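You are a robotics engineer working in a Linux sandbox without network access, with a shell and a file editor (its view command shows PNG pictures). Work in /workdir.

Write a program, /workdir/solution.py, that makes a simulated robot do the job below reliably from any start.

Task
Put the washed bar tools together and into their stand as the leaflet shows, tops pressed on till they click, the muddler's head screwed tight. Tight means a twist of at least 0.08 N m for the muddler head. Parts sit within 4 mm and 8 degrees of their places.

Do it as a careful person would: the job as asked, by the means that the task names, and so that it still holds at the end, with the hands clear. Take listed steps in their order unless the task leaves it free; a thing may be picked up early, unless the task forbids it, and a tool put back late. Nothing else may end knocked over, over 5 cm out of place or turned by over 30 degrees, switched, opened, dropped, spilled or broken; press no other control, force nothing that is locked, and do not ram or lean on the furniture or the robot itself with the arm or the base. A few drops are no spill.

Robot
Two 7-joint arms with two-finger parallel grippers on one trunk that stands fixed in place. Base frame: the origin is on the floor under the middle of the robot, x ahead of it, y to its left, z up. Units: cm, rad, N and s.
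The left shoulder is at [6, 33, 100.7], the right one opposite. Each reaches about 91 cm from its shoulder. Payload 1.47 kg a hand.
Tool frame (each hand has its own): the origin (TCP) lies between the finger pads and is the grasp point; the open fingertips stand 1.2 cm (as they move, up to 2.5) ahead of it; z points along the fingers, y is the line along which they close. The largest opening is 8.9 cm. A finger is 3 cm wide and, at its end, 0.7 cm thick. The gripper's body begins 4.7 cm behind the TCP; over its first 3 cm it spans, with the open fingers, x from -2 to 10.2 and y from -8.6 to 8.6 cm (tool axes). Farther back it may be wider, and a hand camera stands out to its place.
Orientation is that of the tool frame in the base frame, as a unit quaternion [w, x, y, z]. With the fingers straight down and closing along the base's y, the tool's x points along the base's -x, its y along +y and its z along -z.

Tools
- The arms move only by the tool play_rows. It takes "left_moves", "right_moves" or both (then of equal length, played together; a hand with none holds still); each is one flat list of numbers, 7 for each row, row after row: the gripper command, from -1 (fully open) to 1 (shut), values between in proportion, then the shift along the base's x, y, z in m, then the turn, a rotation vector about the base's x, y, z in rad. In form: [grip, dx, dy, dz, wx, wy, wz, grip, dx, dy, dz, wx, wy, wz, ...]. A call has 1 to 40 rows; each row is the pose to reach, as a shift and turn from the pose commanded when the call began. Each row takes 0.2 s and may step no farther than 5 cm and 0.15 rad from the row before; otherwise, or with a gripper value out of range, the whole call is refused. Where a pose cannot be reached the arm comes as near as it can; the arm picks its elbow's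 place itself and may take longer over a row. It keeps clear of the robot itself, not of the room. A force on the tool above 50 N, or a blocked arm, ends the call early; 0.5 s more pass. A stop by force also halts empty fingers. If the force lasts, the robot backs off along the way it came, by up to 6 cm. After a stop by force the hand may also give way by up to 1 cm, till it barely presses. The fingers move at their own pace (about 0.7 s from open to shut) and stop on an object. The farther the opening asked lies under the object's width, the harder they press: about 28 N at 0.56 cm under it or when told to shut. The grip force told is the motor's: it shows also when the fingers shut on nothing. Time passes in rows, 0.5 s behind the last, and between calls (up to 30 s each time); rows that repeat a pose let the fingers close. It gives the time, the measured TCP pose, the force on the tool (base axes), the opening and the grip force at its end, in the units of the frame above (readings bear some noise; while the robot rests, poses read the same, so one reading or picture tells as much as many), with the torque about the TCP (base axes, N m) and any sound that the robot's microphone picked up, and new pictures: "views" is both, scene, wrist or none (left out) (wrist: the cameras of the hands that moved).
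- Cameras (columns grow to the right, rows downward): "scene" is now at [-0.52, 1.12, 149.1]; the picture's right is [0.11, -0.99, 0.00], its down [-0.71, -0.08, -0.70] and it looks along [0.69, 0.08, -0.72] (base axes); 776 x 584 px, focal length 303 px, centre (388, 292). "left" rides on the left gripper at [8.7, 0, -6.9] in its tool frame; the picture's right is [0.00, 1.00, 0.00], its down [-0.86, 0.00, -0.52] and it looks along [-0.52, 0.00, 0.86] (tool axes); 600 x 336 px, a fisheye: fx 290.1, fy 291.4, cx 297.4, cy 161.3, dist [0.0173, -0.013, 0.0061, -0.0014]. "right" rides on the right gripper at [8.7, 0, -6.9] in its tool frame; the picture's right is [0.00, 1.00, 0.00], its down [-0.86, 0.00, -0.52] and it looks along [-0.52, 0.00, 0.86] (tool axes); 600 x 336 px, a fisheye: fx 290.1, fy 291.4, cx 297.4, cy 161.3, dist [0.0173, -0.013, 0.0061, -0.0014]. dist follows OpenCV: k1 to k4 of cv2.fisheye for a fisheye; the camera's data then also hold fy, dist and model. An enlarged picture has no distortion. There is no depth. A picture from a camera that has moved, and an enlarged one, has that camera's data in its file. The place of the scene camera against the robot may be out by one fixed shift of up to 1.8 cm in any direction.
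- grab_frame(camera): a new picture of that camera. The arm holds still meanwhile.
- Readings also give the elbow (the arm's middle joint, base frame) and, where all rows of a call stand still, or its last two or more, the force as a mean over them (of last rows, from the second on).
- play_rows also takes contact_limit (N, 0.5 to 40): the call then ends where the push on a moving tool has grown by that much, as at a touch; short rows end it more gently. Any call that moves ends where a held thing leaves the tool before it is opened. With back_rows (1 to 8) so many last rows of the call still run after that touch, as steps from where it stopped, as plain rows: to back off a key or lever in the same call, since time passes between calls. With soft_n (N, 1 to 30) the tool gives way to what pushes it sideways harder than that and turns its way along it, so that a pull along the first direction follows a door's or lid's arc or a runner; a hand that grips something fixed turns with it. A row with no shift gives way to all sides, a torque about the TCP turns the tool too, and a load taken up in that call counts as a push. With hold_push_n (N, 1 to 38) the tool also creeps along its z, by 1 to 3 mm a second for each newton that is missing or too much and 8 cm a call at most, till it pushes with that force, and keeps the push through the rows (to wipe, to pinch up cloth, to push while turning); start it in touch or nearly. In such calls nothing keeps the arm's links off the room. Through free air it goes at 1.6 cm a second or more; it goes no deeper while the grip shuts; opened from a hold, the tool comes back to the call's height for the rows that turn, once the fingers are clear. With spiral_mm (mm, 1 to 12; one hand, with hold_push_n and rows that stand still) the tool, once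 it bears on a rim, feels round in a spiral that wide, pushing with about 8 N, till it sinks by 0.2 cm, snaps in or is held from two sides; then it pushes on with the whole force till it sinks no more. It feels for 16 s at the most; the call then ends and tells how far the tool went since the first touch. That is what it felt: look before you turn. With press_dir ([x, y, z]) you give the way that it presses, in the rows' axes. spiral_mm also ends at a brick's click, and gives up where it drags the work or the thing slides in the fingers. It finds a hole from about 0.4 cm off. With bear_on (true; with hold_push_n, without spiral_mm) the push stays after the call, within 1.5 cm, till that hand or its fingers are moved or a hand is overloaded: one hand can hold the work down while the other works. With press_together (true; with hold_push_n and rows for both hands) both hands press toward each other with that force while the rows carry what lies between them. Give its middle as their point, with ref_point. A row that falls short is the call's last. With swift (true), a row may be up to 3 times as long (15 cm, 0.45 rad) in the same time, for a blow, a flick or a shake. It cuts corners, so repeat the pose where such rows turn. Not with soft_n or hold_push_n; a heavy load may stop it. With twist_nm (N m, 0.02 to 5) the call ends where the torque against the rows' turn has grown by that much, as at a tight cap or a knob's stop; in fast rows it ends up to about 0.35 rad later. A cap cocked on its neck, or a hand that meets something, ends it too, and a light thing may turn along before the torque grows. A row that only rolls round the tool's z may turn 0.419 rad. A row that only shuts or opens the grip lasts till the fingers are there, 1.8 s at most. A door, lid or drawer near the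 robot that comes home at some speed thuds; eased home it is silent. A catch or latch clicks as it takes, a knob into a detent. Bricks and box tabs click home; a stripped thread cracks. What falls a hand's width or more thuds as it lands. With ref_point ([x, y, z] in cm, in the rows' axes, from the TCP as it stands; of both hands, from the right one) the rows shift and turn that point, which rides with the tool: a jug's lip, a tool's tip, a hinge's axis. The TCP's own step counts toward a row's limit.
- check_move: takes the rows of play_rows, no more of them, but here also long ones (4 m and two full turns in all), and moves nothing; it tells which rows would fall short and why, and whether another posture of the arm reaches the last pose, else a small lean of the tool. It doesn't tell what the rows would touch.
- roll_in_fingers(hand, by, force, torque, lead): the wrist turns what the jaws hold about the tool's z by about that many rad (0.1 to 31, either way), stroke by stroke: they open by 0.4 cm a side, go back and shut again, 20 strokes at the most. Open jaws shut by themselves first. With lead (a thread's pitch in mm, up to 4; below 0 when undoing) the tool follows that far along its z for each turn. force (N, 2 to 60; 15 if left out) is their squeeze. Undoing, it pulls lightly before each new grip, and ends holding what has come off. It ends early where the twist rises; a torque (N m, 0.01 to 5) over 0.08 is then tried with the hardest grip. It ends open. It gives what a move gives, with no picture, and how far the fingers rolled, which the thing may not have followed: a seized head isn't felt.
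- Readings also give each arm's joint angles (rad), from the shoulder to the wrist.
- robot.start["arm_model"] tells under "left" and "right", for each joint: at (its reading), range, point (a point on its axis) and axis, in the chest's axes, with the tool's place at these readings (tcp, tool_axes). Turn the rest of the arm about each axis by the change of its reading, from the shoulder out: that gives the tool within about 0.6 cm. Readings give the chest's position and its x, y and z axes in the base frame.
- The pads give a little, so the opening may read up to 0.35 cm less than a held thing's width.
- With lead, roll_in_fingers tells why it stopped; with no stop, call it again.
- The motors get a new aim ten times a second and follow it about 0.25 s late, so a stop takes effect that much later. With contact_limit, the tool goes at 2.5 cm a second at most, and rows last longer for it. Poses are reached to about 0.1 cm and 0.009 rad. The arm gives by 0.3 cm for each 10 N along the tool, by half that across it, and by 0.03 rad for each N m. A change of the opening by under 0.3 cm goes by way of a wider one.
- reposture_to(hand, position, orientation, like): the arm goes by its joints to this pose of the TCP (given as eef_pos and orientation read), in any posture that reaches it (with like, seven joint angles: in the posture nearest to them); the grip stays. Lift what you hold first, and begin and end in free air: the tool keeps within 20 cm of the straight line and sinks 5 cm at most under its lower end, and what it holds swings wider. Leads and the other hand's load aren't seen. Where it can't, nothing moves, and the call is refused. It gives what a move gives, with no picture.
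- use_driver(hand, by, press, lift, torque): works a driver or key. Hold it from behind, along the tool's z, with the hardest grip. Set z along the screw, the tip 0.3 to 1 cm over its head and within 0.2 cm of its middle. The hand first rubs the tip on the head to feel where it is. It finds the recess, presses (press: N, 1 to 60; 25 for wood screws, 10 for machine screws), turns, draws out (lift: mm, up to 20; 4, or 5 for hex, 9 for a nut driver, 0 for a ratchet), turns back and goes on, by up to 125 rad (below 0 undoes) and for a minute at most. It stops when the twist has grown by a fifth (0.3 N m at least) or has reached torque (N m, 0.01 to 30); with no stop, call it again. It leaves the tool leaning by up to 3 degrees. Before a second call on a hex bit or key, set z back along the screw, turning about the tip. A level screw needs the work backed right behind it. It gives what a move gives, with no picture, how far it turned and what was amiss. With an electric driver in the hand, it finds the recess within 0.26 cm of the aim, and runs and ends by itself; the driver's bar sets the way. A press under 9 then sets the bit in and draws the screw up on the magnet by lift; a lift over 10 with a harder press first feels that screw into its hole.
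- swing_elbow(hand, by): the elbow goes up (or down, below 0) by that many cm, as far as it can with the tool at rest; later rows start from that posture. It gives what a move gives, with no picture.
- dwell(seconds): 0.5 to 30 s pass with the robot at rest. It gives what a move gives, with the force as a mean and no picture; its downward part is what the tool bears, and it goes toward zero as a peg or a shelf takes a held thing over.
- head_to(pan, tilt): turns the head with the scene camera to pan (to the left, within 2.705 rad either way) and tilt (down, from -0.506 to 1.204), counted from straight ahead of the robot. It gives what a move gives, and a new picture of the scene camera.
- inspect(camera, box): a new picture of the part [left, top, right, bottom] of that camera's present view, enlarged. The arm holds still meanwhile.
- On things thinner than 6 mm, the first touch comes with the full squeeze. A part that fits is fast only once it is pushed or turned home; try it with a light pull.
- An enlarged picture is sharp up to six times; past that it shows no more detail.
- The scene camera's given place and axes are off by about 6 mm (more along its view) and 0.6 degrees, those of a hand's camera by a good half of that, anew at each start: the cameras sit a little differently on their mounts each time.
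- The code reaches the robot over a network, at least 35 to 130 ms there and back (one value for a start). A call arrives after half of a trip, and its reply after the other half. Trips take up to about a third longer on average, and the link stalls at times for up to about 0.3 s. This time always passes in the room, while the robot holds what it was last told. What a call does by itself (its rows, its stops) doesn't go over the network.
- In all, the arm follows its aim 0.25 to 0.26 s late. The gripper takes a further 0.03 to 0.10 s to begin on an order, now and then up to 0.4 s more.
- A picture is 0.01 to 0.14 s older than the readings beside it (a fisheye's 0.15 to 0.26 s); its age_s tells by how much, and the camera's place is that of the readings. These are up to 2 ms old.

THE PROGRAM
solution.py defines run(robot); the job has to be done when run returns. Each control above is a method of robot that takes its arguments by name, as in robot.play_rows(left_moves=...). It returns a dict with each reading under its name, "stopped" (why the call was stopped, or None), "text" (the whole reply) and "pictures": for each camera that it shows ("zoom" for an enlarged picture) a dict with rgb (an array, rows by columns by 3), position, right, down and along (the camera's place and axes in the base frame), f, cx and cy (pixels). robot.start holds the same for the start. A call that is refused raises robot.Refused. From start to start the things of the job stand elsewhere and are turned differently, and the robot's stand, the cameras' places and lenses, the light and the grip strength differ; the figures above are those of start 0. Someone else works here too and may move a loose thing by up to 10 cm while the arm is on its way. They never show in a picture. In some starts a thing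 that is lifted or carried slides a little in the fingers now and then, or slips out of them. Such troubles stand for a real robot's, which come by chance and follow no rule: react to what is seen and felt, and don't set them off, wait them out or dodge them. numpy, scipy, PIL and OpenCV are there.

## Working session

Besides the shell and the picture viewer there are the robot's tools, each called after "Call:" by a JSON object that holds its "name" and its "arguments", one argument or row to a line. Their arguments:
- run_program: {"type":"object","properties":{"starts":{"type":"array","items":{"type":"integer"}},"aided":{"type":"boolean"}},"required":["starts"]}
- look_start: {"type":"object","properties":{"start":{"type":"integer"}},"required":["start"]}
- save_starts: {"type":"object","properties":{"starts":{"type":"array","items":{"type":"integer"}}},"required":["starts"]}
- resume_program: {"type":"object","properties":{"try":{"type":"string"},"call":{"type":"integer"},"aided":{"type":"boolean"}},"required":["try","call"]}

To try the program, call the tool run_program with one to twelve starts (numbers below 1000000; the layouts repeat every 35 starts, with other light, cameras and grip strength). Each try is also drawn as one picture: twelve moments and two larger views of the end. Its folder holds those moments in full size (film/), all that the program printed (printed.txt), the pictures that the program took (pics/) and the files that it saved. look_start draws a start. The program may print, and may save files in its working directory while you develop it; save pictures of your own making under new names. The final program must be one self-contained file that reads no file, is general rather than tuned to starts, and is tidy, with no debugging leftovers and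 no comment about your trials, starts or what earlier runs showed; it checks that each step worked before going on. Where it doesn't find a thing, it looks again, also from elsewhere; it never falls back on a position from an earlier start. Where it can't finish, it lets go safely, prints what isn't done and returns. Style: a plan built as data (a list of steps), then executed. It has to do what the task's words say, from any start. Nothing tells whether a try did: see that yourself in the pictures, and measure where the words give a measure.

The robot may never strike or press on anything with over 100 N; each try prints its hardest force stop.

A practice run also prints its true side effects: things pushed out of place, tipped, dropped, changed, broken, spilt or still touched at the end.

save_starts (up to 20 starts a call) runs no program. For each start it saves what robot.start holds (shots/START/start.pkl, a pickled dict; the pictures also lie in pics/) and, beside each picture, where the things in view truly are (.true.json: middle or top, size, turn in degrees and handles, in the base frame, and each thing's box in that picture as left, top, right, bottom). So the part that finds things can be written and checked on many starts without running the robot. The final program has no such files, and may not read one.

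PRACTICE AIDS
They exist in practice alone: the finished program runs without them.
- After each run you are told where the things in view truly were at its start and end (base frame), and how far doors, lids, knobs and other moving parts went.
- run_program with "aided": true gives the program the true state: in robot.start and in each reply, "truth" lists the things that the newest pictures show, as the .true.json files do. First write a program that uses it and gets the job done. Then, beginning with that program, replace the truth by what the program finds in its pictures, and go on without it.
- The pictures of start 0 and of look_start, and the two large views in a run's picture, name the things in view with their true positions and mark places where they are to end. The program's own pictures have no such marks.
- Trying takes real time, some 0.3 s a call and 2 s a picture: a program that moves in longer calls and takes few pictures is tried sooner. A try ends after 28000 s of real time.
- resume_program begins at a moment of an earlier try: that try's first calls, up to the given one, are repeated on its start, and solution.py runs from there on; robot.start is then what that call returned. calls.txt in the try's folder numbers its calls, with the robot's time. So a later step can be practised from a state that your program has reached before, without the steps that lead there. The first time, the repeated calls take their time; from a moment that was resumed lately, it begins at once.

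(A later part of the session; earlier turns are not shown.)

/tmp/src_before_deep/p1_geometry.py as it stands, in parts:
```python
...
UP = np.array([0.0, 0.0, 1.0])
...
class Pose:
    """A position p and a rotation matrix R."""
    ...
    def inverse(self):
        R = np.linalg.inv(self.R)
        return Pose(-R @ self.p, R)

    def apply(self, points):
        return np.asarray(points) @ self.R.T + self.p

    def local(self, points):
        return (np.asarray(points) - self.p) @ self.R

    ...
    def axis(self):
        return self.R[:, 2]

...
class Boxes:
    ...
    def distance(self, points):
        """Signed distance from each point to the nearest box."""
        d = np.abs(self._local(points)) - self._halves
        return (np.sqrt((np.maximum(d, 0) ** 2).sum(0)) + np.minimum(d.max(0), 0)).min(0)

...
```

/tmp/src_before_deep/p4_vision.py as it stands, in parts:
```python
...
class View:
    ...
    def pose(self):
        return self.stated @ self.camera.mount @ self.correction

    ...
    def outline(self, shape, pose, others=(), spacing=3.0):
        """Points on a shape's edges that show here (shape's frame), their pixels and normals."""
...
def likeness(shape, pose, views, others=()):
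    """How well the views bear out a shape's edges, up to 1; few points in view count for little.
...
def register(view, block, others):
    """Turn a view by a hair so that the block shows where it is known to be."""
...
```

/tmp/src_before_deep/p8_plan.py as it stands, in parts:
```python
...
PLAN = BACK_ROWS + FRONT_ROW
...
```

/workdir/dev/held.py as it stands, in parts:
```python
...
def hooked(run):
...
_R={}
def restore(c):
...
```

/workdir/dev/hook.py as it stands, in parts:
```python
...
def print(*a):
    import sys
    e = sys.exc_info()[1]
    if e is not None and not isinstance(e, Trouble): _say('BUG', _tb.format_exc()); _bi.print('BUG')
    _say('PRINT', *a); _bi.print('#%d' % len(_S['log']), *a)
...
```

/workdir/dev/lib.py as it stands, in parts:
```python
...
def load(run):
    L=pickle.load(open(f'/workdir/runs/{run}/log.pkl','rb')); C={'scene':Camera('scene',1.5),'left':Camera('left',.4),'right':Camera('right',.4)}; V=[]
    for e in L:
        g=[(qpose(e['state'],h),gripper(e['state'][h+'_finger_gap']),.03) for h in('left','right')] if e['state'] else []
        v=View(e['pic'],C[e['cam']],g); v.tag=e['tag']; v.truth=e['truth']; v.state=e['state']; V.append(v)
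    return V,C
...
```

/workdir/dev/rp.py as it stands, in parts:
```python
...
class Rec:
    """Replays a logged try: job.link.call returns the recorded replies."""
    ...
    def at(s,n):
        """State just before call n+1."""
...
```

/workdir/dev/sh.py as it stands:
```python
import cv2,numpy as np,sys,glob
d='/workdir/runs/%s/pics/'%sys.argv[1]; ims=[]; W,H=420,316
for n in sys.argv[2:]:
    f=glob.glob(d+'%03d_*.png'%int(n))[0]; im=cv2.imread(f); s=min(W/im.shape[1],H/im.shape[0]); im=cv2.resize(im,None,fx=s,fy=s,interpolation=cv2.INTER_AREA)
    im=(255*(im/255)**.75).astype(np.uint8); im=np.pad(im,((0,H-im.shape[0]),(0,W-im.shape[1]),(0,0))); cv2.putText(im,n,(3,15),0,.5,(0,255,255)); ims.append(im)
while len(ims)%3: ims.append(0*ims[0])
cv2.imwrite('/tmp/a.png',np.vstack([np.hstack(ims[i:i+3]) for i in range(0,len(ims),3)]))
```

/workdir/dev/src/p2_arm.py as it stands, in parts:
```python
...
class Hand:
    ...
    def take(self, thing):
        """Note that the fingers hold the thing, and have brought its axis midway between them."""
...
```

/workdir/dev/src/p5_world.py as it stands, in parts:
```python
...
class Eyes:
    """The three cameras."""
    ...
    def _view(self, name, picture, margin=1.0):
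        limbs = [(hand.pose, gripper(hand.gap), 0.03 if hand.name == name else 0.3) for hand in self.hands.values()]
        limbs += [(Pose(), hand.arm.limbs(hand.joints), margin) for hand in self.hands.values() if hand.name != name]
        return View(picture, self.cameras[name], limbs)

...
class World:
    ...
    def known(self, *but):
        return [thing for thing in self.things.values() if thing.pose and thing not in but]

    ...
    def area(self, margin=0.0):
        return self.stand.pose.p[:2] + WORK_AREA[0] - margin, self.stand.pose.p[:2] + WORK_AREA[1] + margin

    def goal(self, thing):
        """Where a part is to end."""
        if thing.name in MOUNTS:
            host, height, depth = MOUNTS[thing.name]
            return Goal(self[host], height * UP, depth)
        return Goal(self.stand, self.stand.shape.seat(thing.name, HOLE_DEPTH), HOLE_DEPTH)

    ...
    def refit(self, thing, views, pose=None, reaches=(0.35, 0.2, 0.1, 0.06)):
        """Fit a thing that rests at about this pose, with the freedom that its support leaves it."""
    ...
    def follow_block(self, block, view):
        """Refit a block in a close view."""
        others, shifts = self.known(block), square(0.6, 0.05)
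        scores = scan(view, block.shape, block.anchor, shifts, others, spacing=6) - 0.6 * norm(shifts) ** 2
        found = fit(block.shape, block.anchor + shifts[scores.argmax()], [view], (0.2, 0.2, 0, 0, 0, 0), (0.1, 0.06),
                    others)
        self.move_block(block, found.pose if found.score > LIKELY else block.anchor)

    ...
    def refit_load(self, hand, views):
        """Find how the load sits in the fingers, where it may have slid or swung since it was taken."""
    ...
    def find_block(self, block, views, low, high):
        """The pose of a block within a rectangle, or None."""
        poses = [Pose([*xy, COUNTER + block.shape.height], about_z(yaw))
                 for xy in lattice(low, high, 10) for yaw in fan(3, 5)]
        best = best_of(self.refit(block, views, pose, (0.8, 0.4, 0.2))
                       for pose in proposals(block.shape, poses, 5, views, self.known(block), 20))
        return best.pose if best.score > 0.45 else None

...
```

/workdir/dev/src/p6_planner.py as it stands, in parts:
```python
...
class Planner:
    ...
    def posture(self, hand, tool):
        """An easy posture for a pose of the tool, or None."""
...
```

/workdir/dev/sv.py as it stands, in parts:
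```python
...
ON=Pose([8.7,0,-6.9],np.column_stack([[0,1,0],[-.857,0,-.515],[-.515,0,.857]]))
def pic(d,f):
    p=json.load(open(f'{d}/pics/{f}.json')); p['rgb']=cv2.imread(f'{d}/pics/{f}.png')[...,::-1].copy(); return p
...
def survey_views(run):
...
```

View /tmp/b.png

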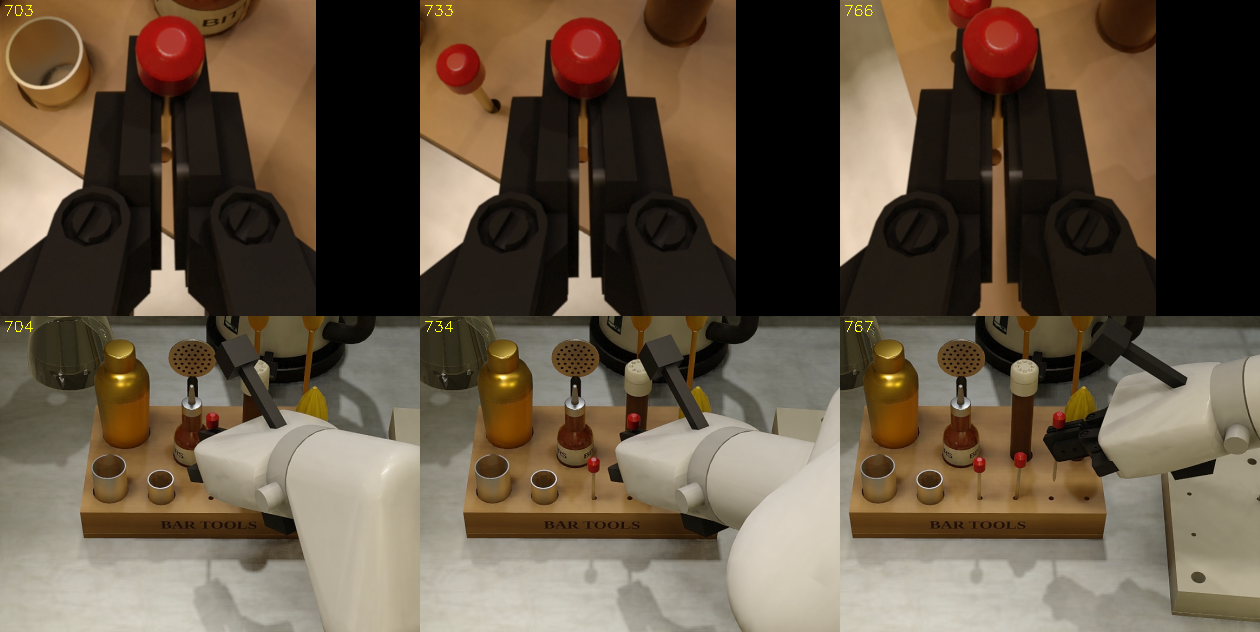

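```bash
cd /workdir; python3 dev/sh.py 027_start66 766 767 772 773 777 778 787 788 815 828 829 876; cat dev/held.py; sed -n 1,175p dev/src/p4_vision.py
```

```text
# recorded in-hand cases: held.py builds held.pkl; cases() restores them
from rp import *
import sv,json,re
def hooked(run):
    R=Rec(run)
    if not R.file: return
    first={}
    for n in R.pics():
        e=R.log[n-1]
        if e['name']=='inspect' and e['args']['camera']!='scene' and n<len(R.log) and R.log[n]['name']=='inspect':
            h=e['args']['camera']; l=e['snap']['hands'][h][0]
            if l:
                k=n-1
                while R.log[k-1]['snap']['hands'][h][0]==l: k-=1
                yield dict(run=run,n=n,hand=h,name=l,hook=True,first=R.log[k]['snap']['hands'][h][1],nth=first.setdefault(k,[]).append(n) or len(first[k]))
def plain(run):
    d='/workdir/runs/'+run; w,wide,halves,above,close,C=sv.survey_views(run)
    F=sorted({f[:-4] for f in os.listdir(d+'/pics') if f.endswith('png')},key=lambda f:int(f.split('_')[0])); hand=None; cur=None
    for a,b in zip(F[20:],F[21:]):
        if 'zoom' not in a: hand=a.split('_')[1]; cur=None; continue
        pa,pb=(json.load(open(f'{d}/pics/{f}.json')) for f in (a,b))
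        if pa['position'][2]>140 or pb['position'][2]<140 or int(b.split('_')[0])-int(a.split('_')[0])!=1: continue
        u,_,vt=np.linalg.svd(np.column_stack([pa['right'],pa['down'],pa['along']])); tool=Pose(pa['position'],u@vt)@sv.ON.inverse()
        if cur and norm(tool.p-cur[2].p)<2.2:
            cur[3]+=1; yield dict(cur[1],pics=(a,b),tool=(tool.p,tool.R),nth=cur[3]); continue
        for name in ('stirrer 2','julep','stirrer 1'):
            t=w[name]; nom=w.goal(t).pose+5.6*UP; corner=tool.apply([-1.5,0,2.5])
            if abs(tool.local(nom.p)[1])<.35 and norm(level(corner-nom.p))<1.2 and min(abs(corner[2]-nom.p[2]-h) for h in ((9.4,8) if name!='julep' else (3.8,)))<.3:
                hold=tool.inverse()@nom
                c=dict(run=run,n=a,hand=hand,name=name,hook=False,first=(hold.p,hold.R),stand=(w.stand.pose.p,w.stand.pose.R),mounts={k:(c.mount.p,c.mount.R) for k,c in C.items()},pics=(a,b),tool=(tool.p,tool.R),nth=1)
                cur=[name,c,tool,1]; yield c
_R={}
def restore(c):
    run=c['run'] if c['hook'] else '020_start50'
    if run not in _R: _R.clear(); _R[run]=Rec(run)
    R=_R[run]
    if c['hook']:
        j=R.at(c['n']); views=[R.view(c['n']),R.view(c['n']+1)]; w=j.world; h=j.hands[c['hand']=='right']
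        T=[t for v in views for t in v.truth or [] if h.load.kind.split()[-1] in t['name']]
        c['true']=min(T,key=lambda t:norm(np.array(t['centre'])-h.load.middle),default=None)
    else:
        j=R.at(445); w=j.world; j.link.readings=dict(j.link.readings); h=j.hands[c['hand']=='right']; tool=Pose(*c['tool'])
        for t in w.things.values(): t.pose=None
        w.stand.pose=Pose(*c['stand']); w.rack.pose=Pose([0,0,0])
        for n in ('body','top','cap','stirrer 2','julep'):
            if n==c['name']: break
            w[n].pose=w.goal(w[n]).pose
        for k,m in c['mounts'].items(): j.eyes.cameras[k].mount=Pose(*m)
        x,y,z,q=Rotation.from_matrix(tool.R).as_quat(); post=j.planner.posture(h,tool)
        j.link.readings.update({h.name+'_eef_pos':tool.p,h.name+'_orientation':[q,x,y,z],h.name+'_joint angles':post if post is not None else h.joints,h.name+'_finger_gap':1.1 if c['name']=='julep' else .5})
        views=[j.eyes._view(k,sv.pic('/workdir/runs/'+c['run'],f)) for k,f in zip((h.name,'scene'),c['pics'])]
        for v,f in zip(views,c['pics']): v.n=f.split('_')[0]
        h.load=w[c['name']]; c['true']=None; w.stand.anchor=w.stand.pose; h.load.pose=tool@Pose(*c['first']); w.follow_block(w.stand,views[0])
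    h.hold=Pose(*c['first']); h.load.pose=h.pose@h.hold
    if not c['hook']: h.take(h.load)
    h.first_hold=h.hold
    b=min((w.stand,w.rack),key=lambda b:b.shape.solid.distance(b.pose.local(h.load.pose.p[None]))[0]); register(views[1],b,w.known(b))
    return j,h,views
if __name__=='__main__':
    out=[]
    if sys.argv[1]=='0':
        for d in sorted(glob.glob('/workdir/runs/02[01]*'))+['/015_start16','/019_start10','/019_start17','/013_start5','/013_start9']:
            try: out+=list(hooked(d.split('/')[-1]))
            except Exception as e: print(d,e)
        for d in sorted(glob.glob('/workdir/runs/022*')):
            try: out+=list(plain(d.split('/')[-1]))
            except Exception as e: print(d,e)
    else:
        for d in sorted(glob.glob('/workdir/runs/024*')): out+=list(plain(d.split('/')[-1]))
    pickle.dump(out,open('held%s.pkl'%sys.argv[1],'wb'))
    import collections; print(collections.Counter(c['run'] for c in out))

# --------------------------------------------------------------------------
# Pictures, and fitting shapes to them
# --------------------------------------------------------------------------

Match = namedtuple('Match', 'view points normals targets')
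Fit = namedtuple('Fit', 'pose score')


def nudge(x):
    """The small motion of six numbers: a shift and a rotation vector."""
    return Pose(x[:3], turn(x[3:]))


def sample(image, uv):
    flat = uv.reshape(-1, 2).astype(np.float32)
    rows = -(-len(flat) // 1000) or 1
    grid = np.resize(flat, (rows, 1000, 2)) if len(flat) else np.zeros((1, 1000, 2), np.float32)
    values = cv2.remap(image, grid, None, cv2.INTER_LINEAR, borderMode=cv2.BORDER_REPLICATE)
    return values.reshape(rows * 1000, -1)[:len(flat)].reshape(*uv.shape[:-1], -1 if len(flat) else 3)


class Camera:
    """A camera, and the correction to its stated place."""

    def __init__(self, name, doubt):
        self.name = name
        self.doubt = np.array([doubt] * 3 + [0.012] * 3)
        self.mount = Pose()


class View:
    """A picture, where it was taken from, and the robot's parts that may stand in it, as (pose, boxes, margin)."""

    def __init__(self, picture, camera, limbs):
        self.camera, self.limbs = camera, limbs
        u, _, vt = np.linalg.svd(np.column_stack([picture['right'], picture['down'], picture['along']]))
        self.stated = Pose(picture['position'], u @ vt)
        self.f = np.array([picture['f'], picture.get('fy', picture['f'])])
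        self.centre = np.array([picture['cx'], picture['cy']]) - 0.5
        self.fisheye = picture['dist'] if picture.get('model') == 'fisheye' else None
        self.size = np.array(picture['rgb'].shape[1::-1])
        self.rgb = np.asarray(picture['rgb'])
        self.image = cv2.GaussianBlur(np.sqrt(self.rgb / self.rgb.mean() + 0.02).astype(np.float32), (0, 0), 0.8)
        self.correction, self.novel = Pose(), np.ones(self.rgb.shape[:2], np.uint8)
        self._grain, self._tint = {}, {}

    @property
    def pose(self):
        return self.stated @ self.camera.mount @ self.correction

    def project(self, points, pose=None):
        q = (pose or self.pose).local(points)
        if self.fisheye is None:
            return self.centre + self.f * q[..., :2] / np.maximum(q[..., 2:], 1e-3)
        r = norm(q[..., :2]) + 1e-9
        a = np.arctan2(r, q[..., 2])
        bent = a * np.polyval([*self.fisheye[::-1], 1], a * a)
        return self.centre + self.f * q[..., :2] * (bent / r)[..., None]

    def rays(self, uv):
        """The ways that pixels of an enlarged picture look."""
        return unit(np.c_[(uv - self.centre) / self.f, np.ones(len(uv))] @ self.pose.R.T)

    def inside(self, uv, border=2):
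        return ((uv > border) & (uv < self.size - 1 - border)).all(-1)

    def pixel_size(self, point):
        return norm(point - self.pose.p) / self.f[0]

    def clear(self, points, others):
        """Which points lie in the picture with no limb or other thing in front of them."""
        eye = self.pose.p
        shown = self.inside(self.project(points))
        for pose, boxes, margin in self.limbs:
            if shown.any():
                shown[shown] = ~boxes.hides(pose.local(points[shown]), pose.local(eye), margin)
        if not shown.any():
            return shown
        middle = points[shown].mean(0)
        way, spread = unit(middle - eye), norm(points[shown] - middle).max()
        for other in others:
            if shown.any() and norm(np.cross(other.middle - eye, way)) < other.shape.bound + spread:
                shown[shown] = ~other.shape.hides(other.pose.local(points[shown]), other.pose.local(eye), 0.05)
        return shown

    def grain(self, blur):
        """The way edges run at each pixel, as a vector of twice their angle; short where they are faint."""
        if blur not in self._grain:
            gx, gy = (cv2.Sobel(self.image, cv2.CV_32F, *d, scale=1 / 8) for d in ((1, 0), (0, 1)))
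            xx, yy, xy = (cv2.GaussianBlur(a.sum(2), (0, 0), blur) for a in (gx * gx, gy * gy, gx * gy))
            self._grain[blur] = np.dstack([xx - yy, 2 * xy]) / (xx + yy + 0.02 ** 2)[..., None]
        return self._grain[blur]

    def open_ground(self, low, high, z=COUNTER):
        """Where an enlarged picture looks past the robot onto a level rectangle."""
        uv = np.mgrid[3:self.size[1]:6, 3:self.size[0]:6][::-1].transpose(1, 2, 0)
        rays, eye = self.rays(uv.reshape(-1, 2)), self.pose.p
        points = eye + rays * (z - eye[2]) / np.minimum(rays[:, 2:], -0.1)
        shown = self.clear(points, ()) & ((points[:, :2] > low) & (points[:, :2] < high)).all(1)
        return cv2.erode(cv2.resize(shown.reshape(uv.shape[:2]).astype(np.uint8), self.size), np.ones((25, 25)))

    def changes(self, earlier):
        """Where the picture differs from an earlier one of the same view."""
        low, high = (spread(earlier.image, np.ones((3, 3))) for spread in (cv2.erode, cv2.dilate))
        changed = np.uint8(norm(cv2.GaussianBlur(self.image - np.clip(self.image, low, high), (0, 0), 1)) > 0.04)
        _, labels, stats, _ = cv2.connectedComponentsWithStats(changed)
        return cv2.dilate(changed & (stats[labels, cv2.CC_STAT_AREA] > 25), np.ones((7, 7)))

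    def mark_unexplained(self, things, solid=False):
        """Take the things' edges, or all that the turned ones cover, out of what is novel."""
        for thing in things:
            uv = self.outline(thing.shape, thing.pose, [other for other in things if other is not thing], 2)[1]
            for u, v in uv:
                cv2.circle(self.novel, (round(u), round(v)), round(0.12 / self.pixel_size(thing.middle)) + 1, 0, -1)
            if solid and len(uv) and isinstance(thing.shape, Turned):
                cv2.fillConvexPoly(self.novel, cv2.convexHull(uv.round().astype(np.int32)), 0)

    def novelty(self, shape, pose, others):
        """For each point of a shape's outline that shows here, whether nothing else explains an edge at it."""
        return sample(self.novel, self.outline(shape, pose, others)[1])[:, 0]

    def tint(self, colour):
        """Where the picture has this colour."""
        if colour not in self._tint:
            logs = np.log(cv2.GaussianBlur(self.rgb.astype(np.float32), (0, 0), 0.8) + 4)
            red, green, blue = logs.transpose(2, 0, 1)
            values = (red - green, blue - green, logs.max(2) - np.log(np.median(self.rgb[::4, ::4]) + 4))
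            within = [(value > low) & (value < high) for value, (low, high) in zip(values, COLOURS[colour])]
            self._tint[colour] = np.all(within, 0).astype(np.uint8)
        return self._tint[colour]

    def shows_mark(self, shape, middles, axes):
        """For many poses at once, whether the part's mark, if it has one, falls on its colour."""
        if not shape.mark:
            return np.ones(len(middles))
        uv = self.project(middles + (shape.mark.height - shape.length / 2) * axes)
        return sample(self.tint(shape.mark.colour), uv)[:, 0] * self.inside(uv)

    def colour_votes(self, shape, pose, others=(), shifts=np.zeros((1, 3))):
        """For each shift of the pose, which of the shape's points in view have the colour they should."""
        votes = [np.zeros((len(shifts), 0))]
        for colour, local in shape.patches(pose.local(self.pose.p)):
            points = pose.apply(local)
            points = points[self.clear(points, others)]
            if len(points):
                votes.append(sample(self.tint(colour), self.project(points + shifts[:, None]))[..., 0])
        return np.hstack(votes)

    def outline(self, shape, pose, others=(), spacing=3.0):
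        """Points on a shape's edges that show here (shape's frame), their pixels and normals."""
        step = max(spacing * self.pixel_size(pose.p), 0.05)
        local, tangents = shape.edges(pose.local(self.pose.p), step)
        points = pose.apply(local)
        uv = self.project(points)
        along = self.project(points + step * tangents @ pose.R.T) - uv
        keep = self.clear(points, others) & (norm(along) > 0.2 * spacing)
        return local[keep], uv[keep], unit(along[keep])[:, ::-1] * [1, -1]

    def support(self, shape, pose, others=(), blur=0.6):
        """How well each point of a shape's outline is borne out, from -1 to 1."""
        _, uv, normals = self.outline(shape, pose, others)
        return (sample(self.grain(blur), uv)[:, :2] * doubled(normals)).sum(1)

    def match(self, shape, pose, reach, others=()):
        """Pair the points of a shape's outline with edges in the picture within reach (cm)."""
        local, uv, normals = self.outline(shape, pose, others)
        widths = np.maximum(reach / self.pixel_size(pose.apply(local)), 1.5)[:, None]
        widest = np.ceil(widths.max(initial=1))
        offsets = np.arange(-widest - 1, widest + 1.1, 0.5)
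        across = uv[:, None] + offsets[:, None] * normals[:, None]
        sideways = (normals[:, ::-1] * [1, -1])[:, None]
        colours = sum(sample(self.image, across + s * sideways) for s in (-1.2, 0, 1.2)) / 3
        slope = norm(np.gradient(colours, 0.5, axis=1))
        before, here, after = slope[:, :-2], slope[:, 1:-1], slope[:, 2:]
```

View /tmp/a.png

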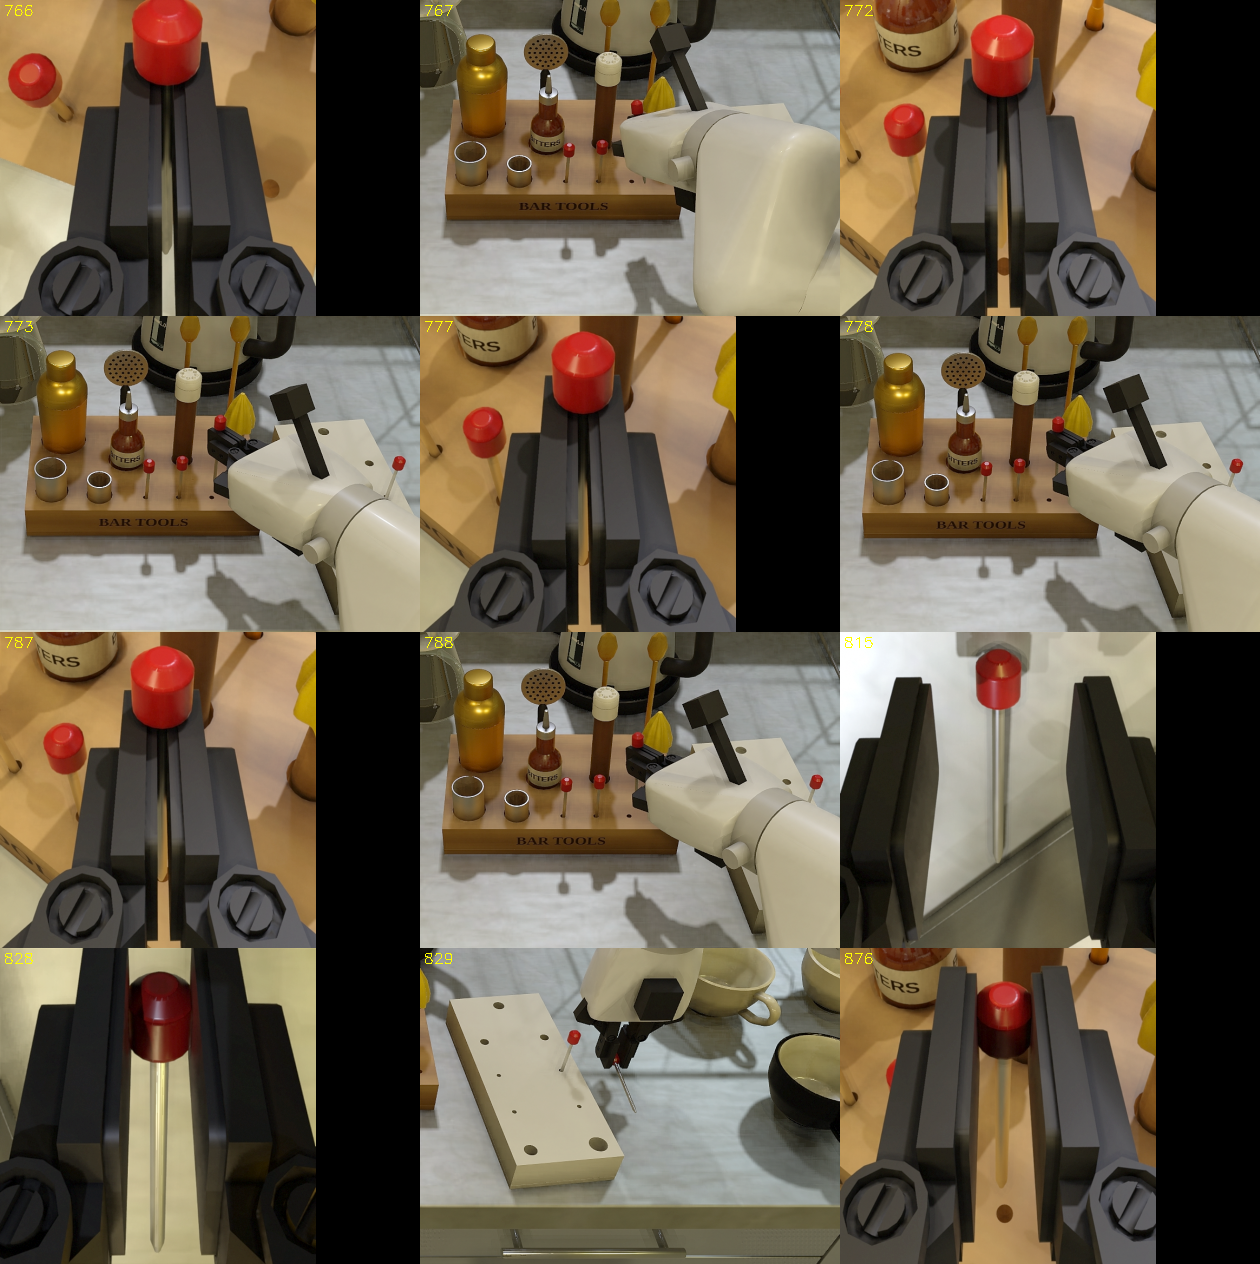

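```bash
cd /workdir/dev; export OMP_NUM_THREADS=1; sed -n 175,300p src/p4_vision.py; grep -n -A22 "^class Stretch" src/p3_shapes.py; cat sv.py; cat > pk.py <<'EOF'
# pick sightings: builds picks.pkl
from held import *
def plainpicks(run,firsts):
    d='/workdir/runs/'+run; w,wide,halves,above,close,C=sv.survey_views(run)
    found=w.find_block(w.rack,halves,*w.area()); w.rack.pose=w.refit(w.rack,halves+above,found).pose
    F=sorted({f[:-4] for f in os.listdir(d+'/pics') if f.endswith('png')},key=lambda f:int(f.split('_')[0]))
    for name,first in firsts.items():
        nth=0; G=[f for f in F if int(f.split('_')[0])>=first]
        for a,b in zip(G[::2],G[1::2]):
            pa,pb=(json.load(open(f'{d}/pics/{f}.json')) for f in (a,b))
            if 'zoom' not in a or pa['position'][2]>140 or pb['position'][2]<140 or int(b.split('_')[0])-int(a.split('_')[0])!=1: break
            u,_,vt=np.linalg.svd(np.column_stack([pa['right'],pa['down'],pa['along']])); tool=Pose(pa['position'],u@vt)@sv.ON.inverse()
            if not nth: hold=tool.inverse()@(w.goal(w[name]).pose+5.6*UP)
            nth+=1
            yield dict(run=run,n=a,hand='right',name=name,hook=False,first=(hold.p,hold.R),stand=(w.stand.pose.p,w.stand.pose.R),rack=(w.rack.pose.p,w.rack.pose.R),mounts={k:(c.mount.p,c.mount.R) for k,c in C.items()},pics=(a,b),tool=(tool.p,tool.R),nth=nth)
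def restore2(c):
    if c['hook']: return restore(c)
    if 'p' not in _R: _R['p']=Rec('020_start50')
    R=_R['p']; j=R.at(445); w=j.world; j.link.readings=dict(j.link.readings); h=j.hands[1]; tool=Pose(*c['tool'])
    for t in w.things.values(): t.pose=None
    w.stand.pose=w.stand.anchor=Pose(*c['stand']); w.rack.pose=w.rack.anchor=Pose(*c['rack'])
    for s in PLAN:
        if s.part==c['name']: break
        w[s.part].pose=w.goal(w[s.part]).pose
    for k,m in c['mounts'].items(): j.eyes.cameras[k].mount=Pose(*m)
    x,y,z,q=Rotation.from_matrix(tool.R).as_quat(); post=j.planner.posture(h,tool)
    j.link.readings.update({h.name+'_eef_pos':tool.p,h.name+'_orientation':[q,x,y,z],h.name+'_joint angles':post if post is not None else h.joints,h.name+'_finger_gap':.36})
    views=[j.eyes._view(k,sv.pic('/workdir/runs/'+c['run'],f)) for k,f in zip((h.name,'scene'),c['pics'])]
    for v,f in zip(views,c['pics']): v.n=f.split('_')[0]
    h.load=w[c['name']]; c['true']=None; h.load.pose=tool@Pose(*c['first']); h.take(h.load)
    b=min((w.stand,w.rack),key=lambda b:b.shape.solid.distance(b.pose.local(h.load.pose.p[None]))[0]); w.follow_block(b,views[0]); register(views[1],b,w.known(b))
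    return j,h,views
if __name__=='__main__':
    out=list(plainpicks('027_start57',{'pick 1':703,'pick 2':733,'pick 3':766,'pick 4':796}))+list(plainpicks('027_start66',{'pick 3':766}))
    for d in sorted(glob.glob('/workdir/runs/02[56]*')): out+=[c for c in hooked(d.split('/')[-1]) if 'pick' in c['name']]
    pickle.dump(out,open('picks.pkl','wb'))
    import collections; print(collections.Counter(c['run'] for c in out))
EOF
time python3 pk.py
```

```text
        before, here, after = slope[:, :-2], slope[:, 1:-1], slope[:, 2:]
        merit = here / (here + 0.04) * np.exp(-0.7 * (offsets[1:-1] / widths) ** 2)
        merit *= (here >= before) & (here >= after) & (here > 0.012) & (np.abs(offsets[1:-1]) < np.ceil(widths) + 1)
        at = (np.arange(len(uv)), merit.argmax(1))
        fine = (before[at] - after[at]) / (before[at] + after[at] - 2 * here[at] - 1e-9) / 4
        targets = (uv * normals).sum(1) + offsets[1:-1][at[1]] + fine
        found = merit[at] > 0
        return Match(self, local[found], normals[found], targets[found])


def doubled(normals):
    x, y = normals[..., 0], normals[..., 1]
    return np.stack([x * x - y * y, 2 * x * y], -1)


def misfit(match, pose, camera_pose=None):
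    uv = match.view.project(pose.apply(match.points), camera_pose)
    return (uv * match.normals).sum(1) - match.targets


def settle(residuals, x, doubt):
    """Robust least squares (pixels); doubt is each unknown's prior spread about 0, and 0 fixes it."""
    x, free = x.copy(), np.flatnonzero(doubt)
    r = residuals(x)
    if len(r) < 8:
        return x
    J = np.column_stack([(residuals(x + 1e-4 * np.eye(len(x))[i]) - r) / 1e-4 for i in free])
    step, stiffness = np.zeros(len(free)), (3.0 / doubt[free]) ** 2
    for _ in range(6):
        e = r + J @ step
        weights = 1 / (1 + (e / max(1.5 * np.median(np.abs(e)), 0.4)) ** 2) ** 1.5
        step = -np.linalg.solve((J.T * weights) @ J + np.diag(stiffness), (J.T * weights) @ r + stiffness * x[free])
    x[free] += step
    return x


def colour_factor(votes):
    return np.minimum(1, 0.2 + 1.2 * (votes.sum(1) + 2) / (votes.shape[1] + 3))


def likeness(shape, pose, views, others=()):
    """How well the views bear out a shape's edges, up to 1; few points in view count for little.

    Colours count only on the counter, as shiny parts take on the colour of the wood or fingers round them.
    """
    values = [view.support(shape, pose, others) for view in views]
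    weights = np.array([len(v) / (len(v) + 30) for v in values])
    edges = sum(w * v.mean() for w, v in zip(weights, values) if len(v)) / max(weights.sum(), 0.5)
    if pose.apply(shape.skin)[:, 2].min() > COUNTER + 0.3:
        return edges
    return edges * colour_factor(np.hstack([view.colour_votes(shape, pose, others) for view in views]))[0]


def evidence(shape, pose, views, others):
    """How much speaks for a shape's edges in all, less what speaks against them."""
    return sum((view.support(shape, pose, others) - 0.3).sum() for view in views)


def fit(shape, pose, views, doubt, reaches=(0.4, 0.25, 0.12, 0.06), others=(), frame=None):
    """Move a shape till its edges lie on those in the views.

    doubt gives the freedom along and about (rad) the axes of frame, by default the base's at the shape's foot.
    """
    frame = frame or Pose(pose.p)
    rest, x, doubt = frame.inverse() @ pose, np.zeros(6), np.array(doubt, float)
    for reach in reaches:
        matches = [view.match(shape, frame @ nudge(x) @ rest, reach, others) for view in views]
        x = settle(lambda v: np.concatenate([misfit(m, frame @ nudge(v) @ rest) for m in matches]), x, doubt)
    pose = frame @ nudge(x) @ rest
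    return Fit(pose, likeness(shape, pose, views, others))


def best_of(fits):
    return max(fits, key=lambda found: found.score, default=Fit(None, -1))


def register(view, block, others):
    """Turn a view by a hair so that the block shows where it is known to be."""
    x, doubt = np.zeros(6), np.array([0, 0, 0, 0.004, 0.004, 0])
    for reach in (0.2, 0.1):
        match, uncorrected = view.match(block.shape, block.pose, reach, others), view.stated @ view.camera.mount
        x = settle(lambda v: misfit(match, block.pose, uncorrected @ nudge(v)), x, doubt)
        view.correction = nudge(x)


def scan(view, shape, pose, shifts, others=(), blur=1.5, spacing=5.0):
    """The support for a shape at pose plus each of the shifts, which should be small against its distance."""
    local, _, normals = view.outline(shape, pose, others, spacing)
    if len(local) < 10:
        return np.zeros(len(shifts))
    uv = view.project(pose.apply(local) + shifts[:, None])
    votes = (sample(view.grain(blur), uv) * doubled(normals)).sum(2) * view.inside(uv)
    return votes.sum(1) / (len(local) + 8) * colour_factor(view.colour_votes(shape, pose, others, shifts))


def square(half, step):
    """Level shifts that fill a square."""
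    a = np.arange(-half + step / 2, half, step)
    return np.array([(x, y, 0) for x in a for y in a])


def distinct(poses, count):
    """The first few of the poses that differ from each other."""
    kept = []
    for pose in poses:
        if len(kept) < count and all(norm(pose.p - other.p) > 0.6 or pose.axis @ other.axis < 0.9 for other in kept):
            kept.append(pose)
    return kept


def proposals(shape, poses, half, views, others, count):
    """The most likely places of a shape, each within half of one of the poses."""
    found = []
    for view in views:
        for pose in poses:
            middle = pose.apply(shape.centre)
            if view.inside(view.project(middle), -20):
                size = view.pixel_size(middle)
                step = max(0.3, 2 * size)
                shifts = square(half, step)
                scores = scan(view, shape, pose, shifts, others, blur=round(min(step / size / 2, 3)), spacing=6)
                found.append((scores.max(), pose + shifts[scores.argmax()]))
    return distinct([pose for _, pose in sorted(found, key=lambda f: -f[0])], count)


def leanings(shape, pose, view, others):
131:class Stretch:
132-    """A stretch of a part, given by the height of its middle and half its length."""
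133-
134-    def __init__(self, shape, height, half):
135-        self.shape, self.height, self.half, self.skin = shape, height, half, shape.skin
136-
137-    def edges(self, eye, step):
138-        points, tangents = self.shape.edges(eye, step)
139-        within = np.abs(points[:, 2] - self.height) < self.half
140-        return points[within], tangents[within]
141-
142-    def patches(self, eye):
143-        return ()
144-
145-
146-class Blade:
147-    """A disc or lens, narrowed by a factor, that faces along a part's x with its middle at a height."""
148-
149-    def __init__(self, disc, narrowing, height):
150-        self.disc = disc
151-        self.axes = np.array([[0, 0, 1], [narrowing, 0, 0], [0, 1, 0]], float)
152-        self.origin = np.array([-disc.length / 2, 0, height])
153-
from lib import *
import json,os
ON=Pose([8.7,0,-6.9],np.column_stack([[0,1,0],[-.857,0,-.515],[-.515,0,.857]]))
def pic(d,f):
    p=json.load(open(f'{d}/pics/{f}.json')); p['rgb']=cv2.imread(f'{d}/pics/{f}.png')[...,::-1].copy(); return p
def mkview(d,f,C,hand=None,gap=8.9):
    p=pic(d,f); cam='scene' if p['position'][2]>140 and p['position'][0]<10 else hand or f.split('_')[1]
    v=View(p,C[cam],[]); v.n=f
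    if cam!='scene': v.limbs=[(v.stated@ON.inverse(),gripper(gap),.03)]
    return v
def survey_views(run):
    d='/workdir/runs/'+run; F=sorted({f[:-4] for f in os.listdir(d+'/pics') if f.endswith('png')},key=lambda f:int(f.split('_')[0]))[3:20]
    C={'scene':Camera('scene',1.5),'left':Camera('left',.4),'right':Camera('right',.4)}
    V=[mkview(d,f,C,'left' if i<10 else 'right') for i,f in enumerate(F)]
    wide,halves,above,close=V[0],V[1:3],V[3:7]+V[10:14],V[7:10]+V[14:17]
    w=World([]); w.stand.pose=w.find_block(w.stand,[wide],np.array([45,-25]),np.array([90,25]))
    w.first=likeness(w.stand.shape,w.stand.pose,[wide])
    calibrate(w.stand,close+halves); w.stand.anchor=w.stand.pose
    return w,wide,halves,above,close,C
if __name__=='__main__':
  for d in sorted(glob.glob('/workdir/runs/%s'%sys.argv[1])):
    run=d.split('/')[-1]; w,wide,halves,above,close,C=survey_views(run)
    out=[]
    for views in (halves,above):
        b=w.rack; t=time.time()
        poses=[Pose([*xy,COUNTER+b.shape.height],about_z(yaw)) for xy in lattice(*w.area(),10) for yaw in fan(3,5)]
        fs=[w.refit(b,views,p,(.8,.4,.2)) for p in proposals(b.shape,poses,5,views,w.known(b),3)]
        out.append(' '.join('(%.1f %.1f %.0f) %.2f'%(*f.pose.p[:2],f.pose.yaw,f.score) for f in fs)+' %.0fs'%(time.time()-t))
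    print(run,'stand %.2f %.2f'%(w.first,min(likeness(w.stand.shape,w.stand.pose,[v]) for v in close+halves)),' | '.join(out))
Counter({'027_start57': 52, '026_start30': 6, '027_start66': 5, '026_start29': 5, '026_start60': 5, '026_start72': 5, '025_start29': 4, '025_start33': 4, '025_start50': 4, '025_start60': 4, '026_start33': 4, '026_start50': 4})
real	0m22.010s
user	0m21.263s
sys	0m0.980s
```

```bash
cd /workdir/dev; export OMP_NUM_THREADS=1; cat > pk1.py <<'EOF'
from pk import *
Eyes._view.__defaults__=(-.7,)
C=pickle.load(open('picks.pkl','rb'))
C=[c for c in C if c['hook']] if sys.argv[1]=='h' else [c for c in C if not c['hook'] and (c['nth']<10 or c['nth']%5==0)]
ims=[]
for c in C:
    j,h,views=restore2(c); t=h.load; old=t.pose; t0=time.time(); o=j.world.known(t)
    j.world.refit_load(h,views); new=t.pose
    f=lambda v:'[%5.2f %5.2f %5.2f]'%tuple(v); ang=lambda p:np.degrees(np.arctan2(p.axis[0],-p.axis[2]))
    print('%-11s %-4s %-6s %2d foot%s head%s angle %3.0f (%3.0f) moved%s like %s n %s'%(c['run'],str(c['n'])[:4],c['name'],c['nth'],f(h.hold.p),f(h.hold.apply(8.2*UP)),ang(h.hold),ang(h.first_hold),f(h.first_hold.local(h.hold.p)),' '.join('%.2f'%likeness(t.shape,new,[v],o) for v in views),[len(v.outline(t.shape,new,o)[0]) for v in views]),'%.0fs'%(time.time()-t0),flush=True)
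    if sys.argv[1]!='h' and c['nth']<6 and len(ims)<24 and c['name']+c['run'][-2:] in('pick 457','pick 366','pick 357'): ims+=[sup(v,t,o,330) for v in views]
if ims:
    while len(ims)%6: ims.append(ims[0]*0)
    cv2.imwrite('/tmp/a.png',np.vstack([np.hstack(ims[i:i+6]) for i in range(0,len(ims),6)])[...,::-1])
EOF
(python3 pk1.py h > /tmp/pk_h0.txt 2>&1 &); python3 pk1.py p; sleep 5; cut -c1-130 /tmp/pk_h0.txt | awk '{print}' | sed 's/foot.*angle/angle/' | head -45
```

```text
025_start29 230  pick 1  1 angle  58 ( 58) moved[-0.11  0.05  0.00] like 0.83 0.63
025_start29 261  pick 2  1 angle  63 ( 64) moved[ 0.08  0.05  0.00] like 0.89 0.68
025_start29 293  pick 3  1 angle  58 ( 58) moved[-0.09  0.04  0.14] like 0.82 0.72
025_start29 323  pick 4  1 angle  58 ( 57) moved[-0.07  0.03  0.00] like 0.79 0.66
025_start33 413  pick 1  1 angle  58 ( 58) moved[-0.03  0.14  0.00] like 0.86 0.78
025_start33 444  pick 2  1 angle  57 ( 58) moved[ 0.09  0.19  0.00] like 0.83 0.79
025_start33 475  pick 3  1 angle  58 ( 58) moved[-0.12  0.15  0.00] like 0.84 0.80
025_start33 504  pick 4  1 angle  58 ( 57) moved[-0.09  0.18  0.00] like 0.84 0.82
025_start50 525  pick 1  1 angle  58 ( 58) moved[-0.04  0.04  0.00] like 0.77 0.77
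025_start50 560  pick 2  1 angle  62 ( 64) moved[ 0.20 -0.04  0.01] like 0.90 0.81
025_start50 592  pick 3  1 angle  58 ( 57) moved[-0.09 -0.00  0.00] like 0.77 0.82
025_start50 624  pick 4  1 angle  64 ( 64) moved[-0.10 -0.04  0.01] like 0.79 0.81
025_start60 253  pick 1  1 angle  58 ( 58) moved[-0.05  0.06  0.00] like 0.84 0.76
025_start60 288  pick 2  1 angle  59 ( 58) moved[-0.06  0.02  0.00] like 0.82 0.75
025_start60 317  pick 3  1 angle  58 ( 58) moved[-0.10 -0.02  0.00] like 0.85 0.77
025_start60 350  pick 4  1 angle  58 ( 58) moved[-0.11 -0.02  0.00] like 0.89 0.75
026_start29 616  pick 1  1 angle  58 ( 57) moved[-0.12  0.04  0.00] like 0.80 0.60Traceback (most recent call last):
  File "/workdir/dev/pk1.py", line 7, in <module>
    j,h,views=restore2(c); t=h.load; old=t.pose; t0=time.time(); o=j.world.known(t)
              ~~~~~~~~^^^
  File "/workdir/dev/pk.py", line 18, in restore2
    if 'p' not in _R: _R['p']=Rec('020_start50')
                  ^^
NameError: name '_R' is not defined
```

View /tmp/a.png

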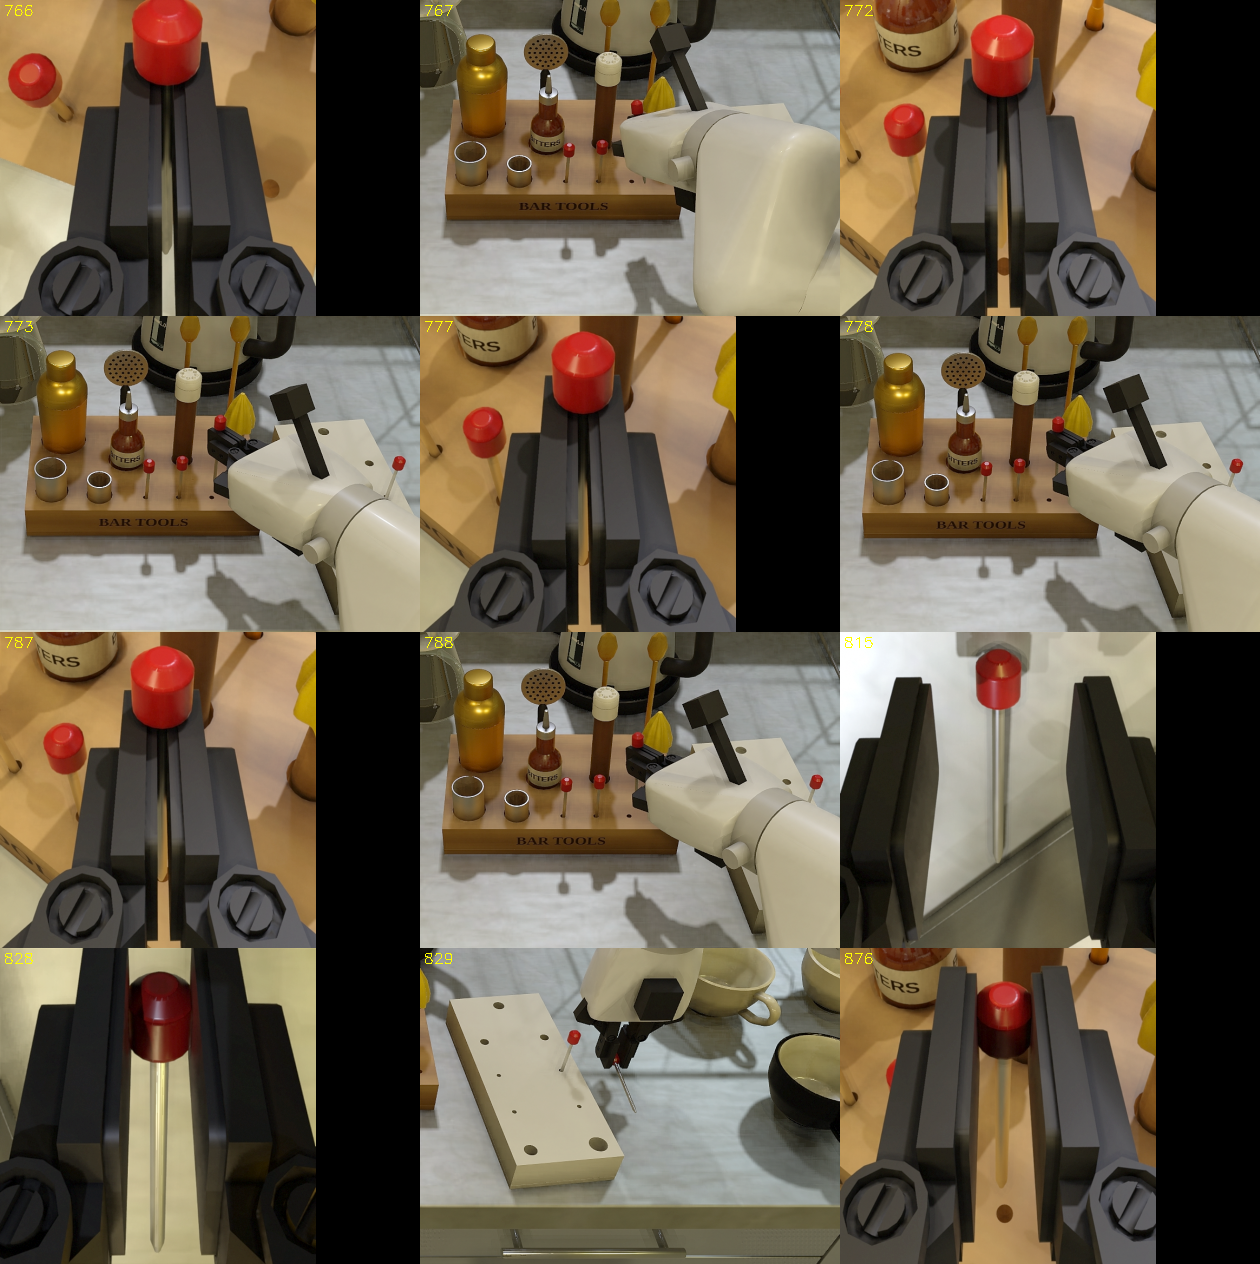

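```bash
cd /workdir/dev; export OMP_NUM_THREADS=1; sed -i 's/^def restore2/_R={}\ndef restore2/' pk.py; python3 pk1.py p
```

```text
027_start57 703_ pick 1  1 foot[-4.19  0.14  4.61] head[ 2.77  0.11  0.28] angle  58 ( 58) moved[-0.01 -0.16  0.00] like 0.81 0.73 n [299, 81] 0s
027_start57 733_ pick 2  1 foot[-4.04  0.16  4.71] head[ 2.84  0.07  0.27] angle  57 ( 57) moved[ 0.01 -0.18 -0.00] like 0.81 0.76 n [296, 82] 0s
027_start57 766_ pick 3  1 foot[-4.19  0.14  4.64] head[ 2.76  0.08  0.29] angle  58 ( 58) moved[ 0.12 -0.10  0.20] like 0.79 0.74 n [305, 106] 0s
027_start57 796_ pick 4  1 foot[-8.61 -0.18  3.53] head[-0.47 -0.14  2.58] angle  83 ( 58) moved[-3.21 -1.10 -3.02] like 0.70 0.00 n [164, 0] 2s
027_start57 802_ pick 4  2 foot[-5.57  0.20  2.72] head[ 2.53  0.06  1.44] angle  81 ( 58) moved[-2.19 -1.10 -0.01] like 0.73 0.70 n [287, 77] 2s
027_start57 808_ pick 4  3 foot[-5.51  0.20  3.32] head[ 2.48  0.09  1.47] angle  77 ( 58) moved[-1.70 -0.90 -0.28] like 0.67 0.42 n [269, 103] 1s
027_start57 814_ pick 4  4 foot[-5.50  0.20  3.32] head[ 2.49  0.09  1.47] angle  77 ( 58) moved[-1.69 -0.89 -0.28] like 0.69 0.42 n [273, 104] 1s
027_start57 825_ pick 4  5 foot[-5.50  0.19  3.41] head[ 2.48  0.08  1.51] angle  77 ( 58) moved[-1.62 -0.86 -0.33] like 0.68 0.43 n [272, 103] 1s
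027_start57 831_ pick 4  6 foot[-5.51  0.19  3.39] head[ 2.47  0.09  1.49] angle  77 ( 58) moved[-1.64 -0.86 -0.32] like 0.65 0.42 n [269, 103] 1s
027_start57 837_ pick 4  7 foot[-5.48  0.19  3.38] head[ 2.49  0.09  1.47] angle  77 ( 58) moved[-1.64 -0.87 -0.29] like 0.68 0.42 n [272, 104] 1s
027_start57 846_ pick 4  8 foot[-5.50  0.20  3.31] head[ 2.50  0.09  1.48] angle  77 ( 58) moved[-1.70 -0.90 -0.27] like 0.69 0.43 n [272, 104] 1s
027_start57 852_ pick 4  9 foot[-5.49  0.20  3.38] head[ 2.48  0.09  1.47] angle  77 ( 58) moved[-1.64 -0.87 -0.30] like 0.65 0.40 n [272, 105] 1s
027_start57 863_ pick 4 10 foot[-5.49  0.20  3.35] head[ 2.49  0.08  1.46] angle  77 ( 58) moved[-1.66 -0.88 -0.29] like 0.65 0.41 n [272, 104] 1s
027_start57 901_ pick 4 15 foot[-5.61  0.19  2.75] head[ 2.50  0.08  1.50] angle  81 ( 58) moved[-2.20 -1.09 -0.06] like 0.75 0.50 n [291, 104] 1s
027_start57 944_ pick 4 20 foot[-5.58  0.19  2.89] head[ 2.50  0.08  1.51] angle  80 ( 58) moved[-2.07 -1.04 -0.12] like 0.74 0.48 n [289, 105] 1s
027_start57 984_ pick 4 25 foot[-5.49  0.19  3.42] head[ 2.48  0.08  1.48] angle  76 ( 58) moved[-1.61 -0.85 -0.32] like 0.65 0.42 n [268, 104] 1s
027_start57 1024 pick 4 30 foot[-5.61  0.19  2.73] head[ 2.50  0.08  1.50] angle  81 ( 58) moved[-2.21 -1.10 -0.05] like 0.74 0.49 n [288, 105] 1s
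027_start57 1074 pick 4 35 foot[-5.50  0.20  3.36] head[ 2.48  0.09  1.48] angle  77 ( 58) moved[-1.66 -0.88 -0.30] like 0.65 0.41 n [269, 104] 1s
027_start57 1123 pick 4 40 foot[-5.58  0.19  2.83] head[ 2.51  0.08  1.50] angle  81 ( 58) moved[-2.11 -1.05 -0.08] like 0.74 0.50 n [289, 105] 1s
027_start57 1174 pick 4 45 foot[-5.61  0.19  2.76] head[ 2.50  0.08  1.51] angle  81 ( 58) moved[-2.18 -1.09 -0.07] like 0.75 0.50 n [290, 104] 1s
027_start66 766_ pick 3  1 foot[-5.61  0.01  2.74] head[ 2.47 -0.03  1.33] angle  80 ( 57) moved[-2.33 -0.82 -0.12] like 0.79 0.53 n [255, 48] 1s
027_start66 772_ pick 3  2 foot[-5.47  0.01  3.29] head[ 2.49 -0.02  1.32] angle  76 ( 57) moved[-1.82 -0.64 -0.29] like 0.75 0.57 n [258, 80] 2s
027_start66 777_ pick 3  3 foot[-5.59  0.00  2.91] head[ 2.46 -0.02  1.36] angle  79 ( 57) moved[-2.19 -0.77 -0.19] like 0.82 0.68 n [261, 70] 1s
027_start66 782_ pick 3  4 foot[-5.62  0.02  2.65] head[ 2.48 -0.02  1.35] angle  81 ( 57) moved[-2.40 -0.86 -0.07] like 0.84 0.70 n [276, 71] 2s
027_start66 787_ pick 3  5 foot[-5.45  0.01  3.36] head[ 2.50 -0.02  1.35] angle  76 ( 57) moved[-1.75 -0.62 -0.31] like 0.70 0.66 n [257, 71] 2s
```

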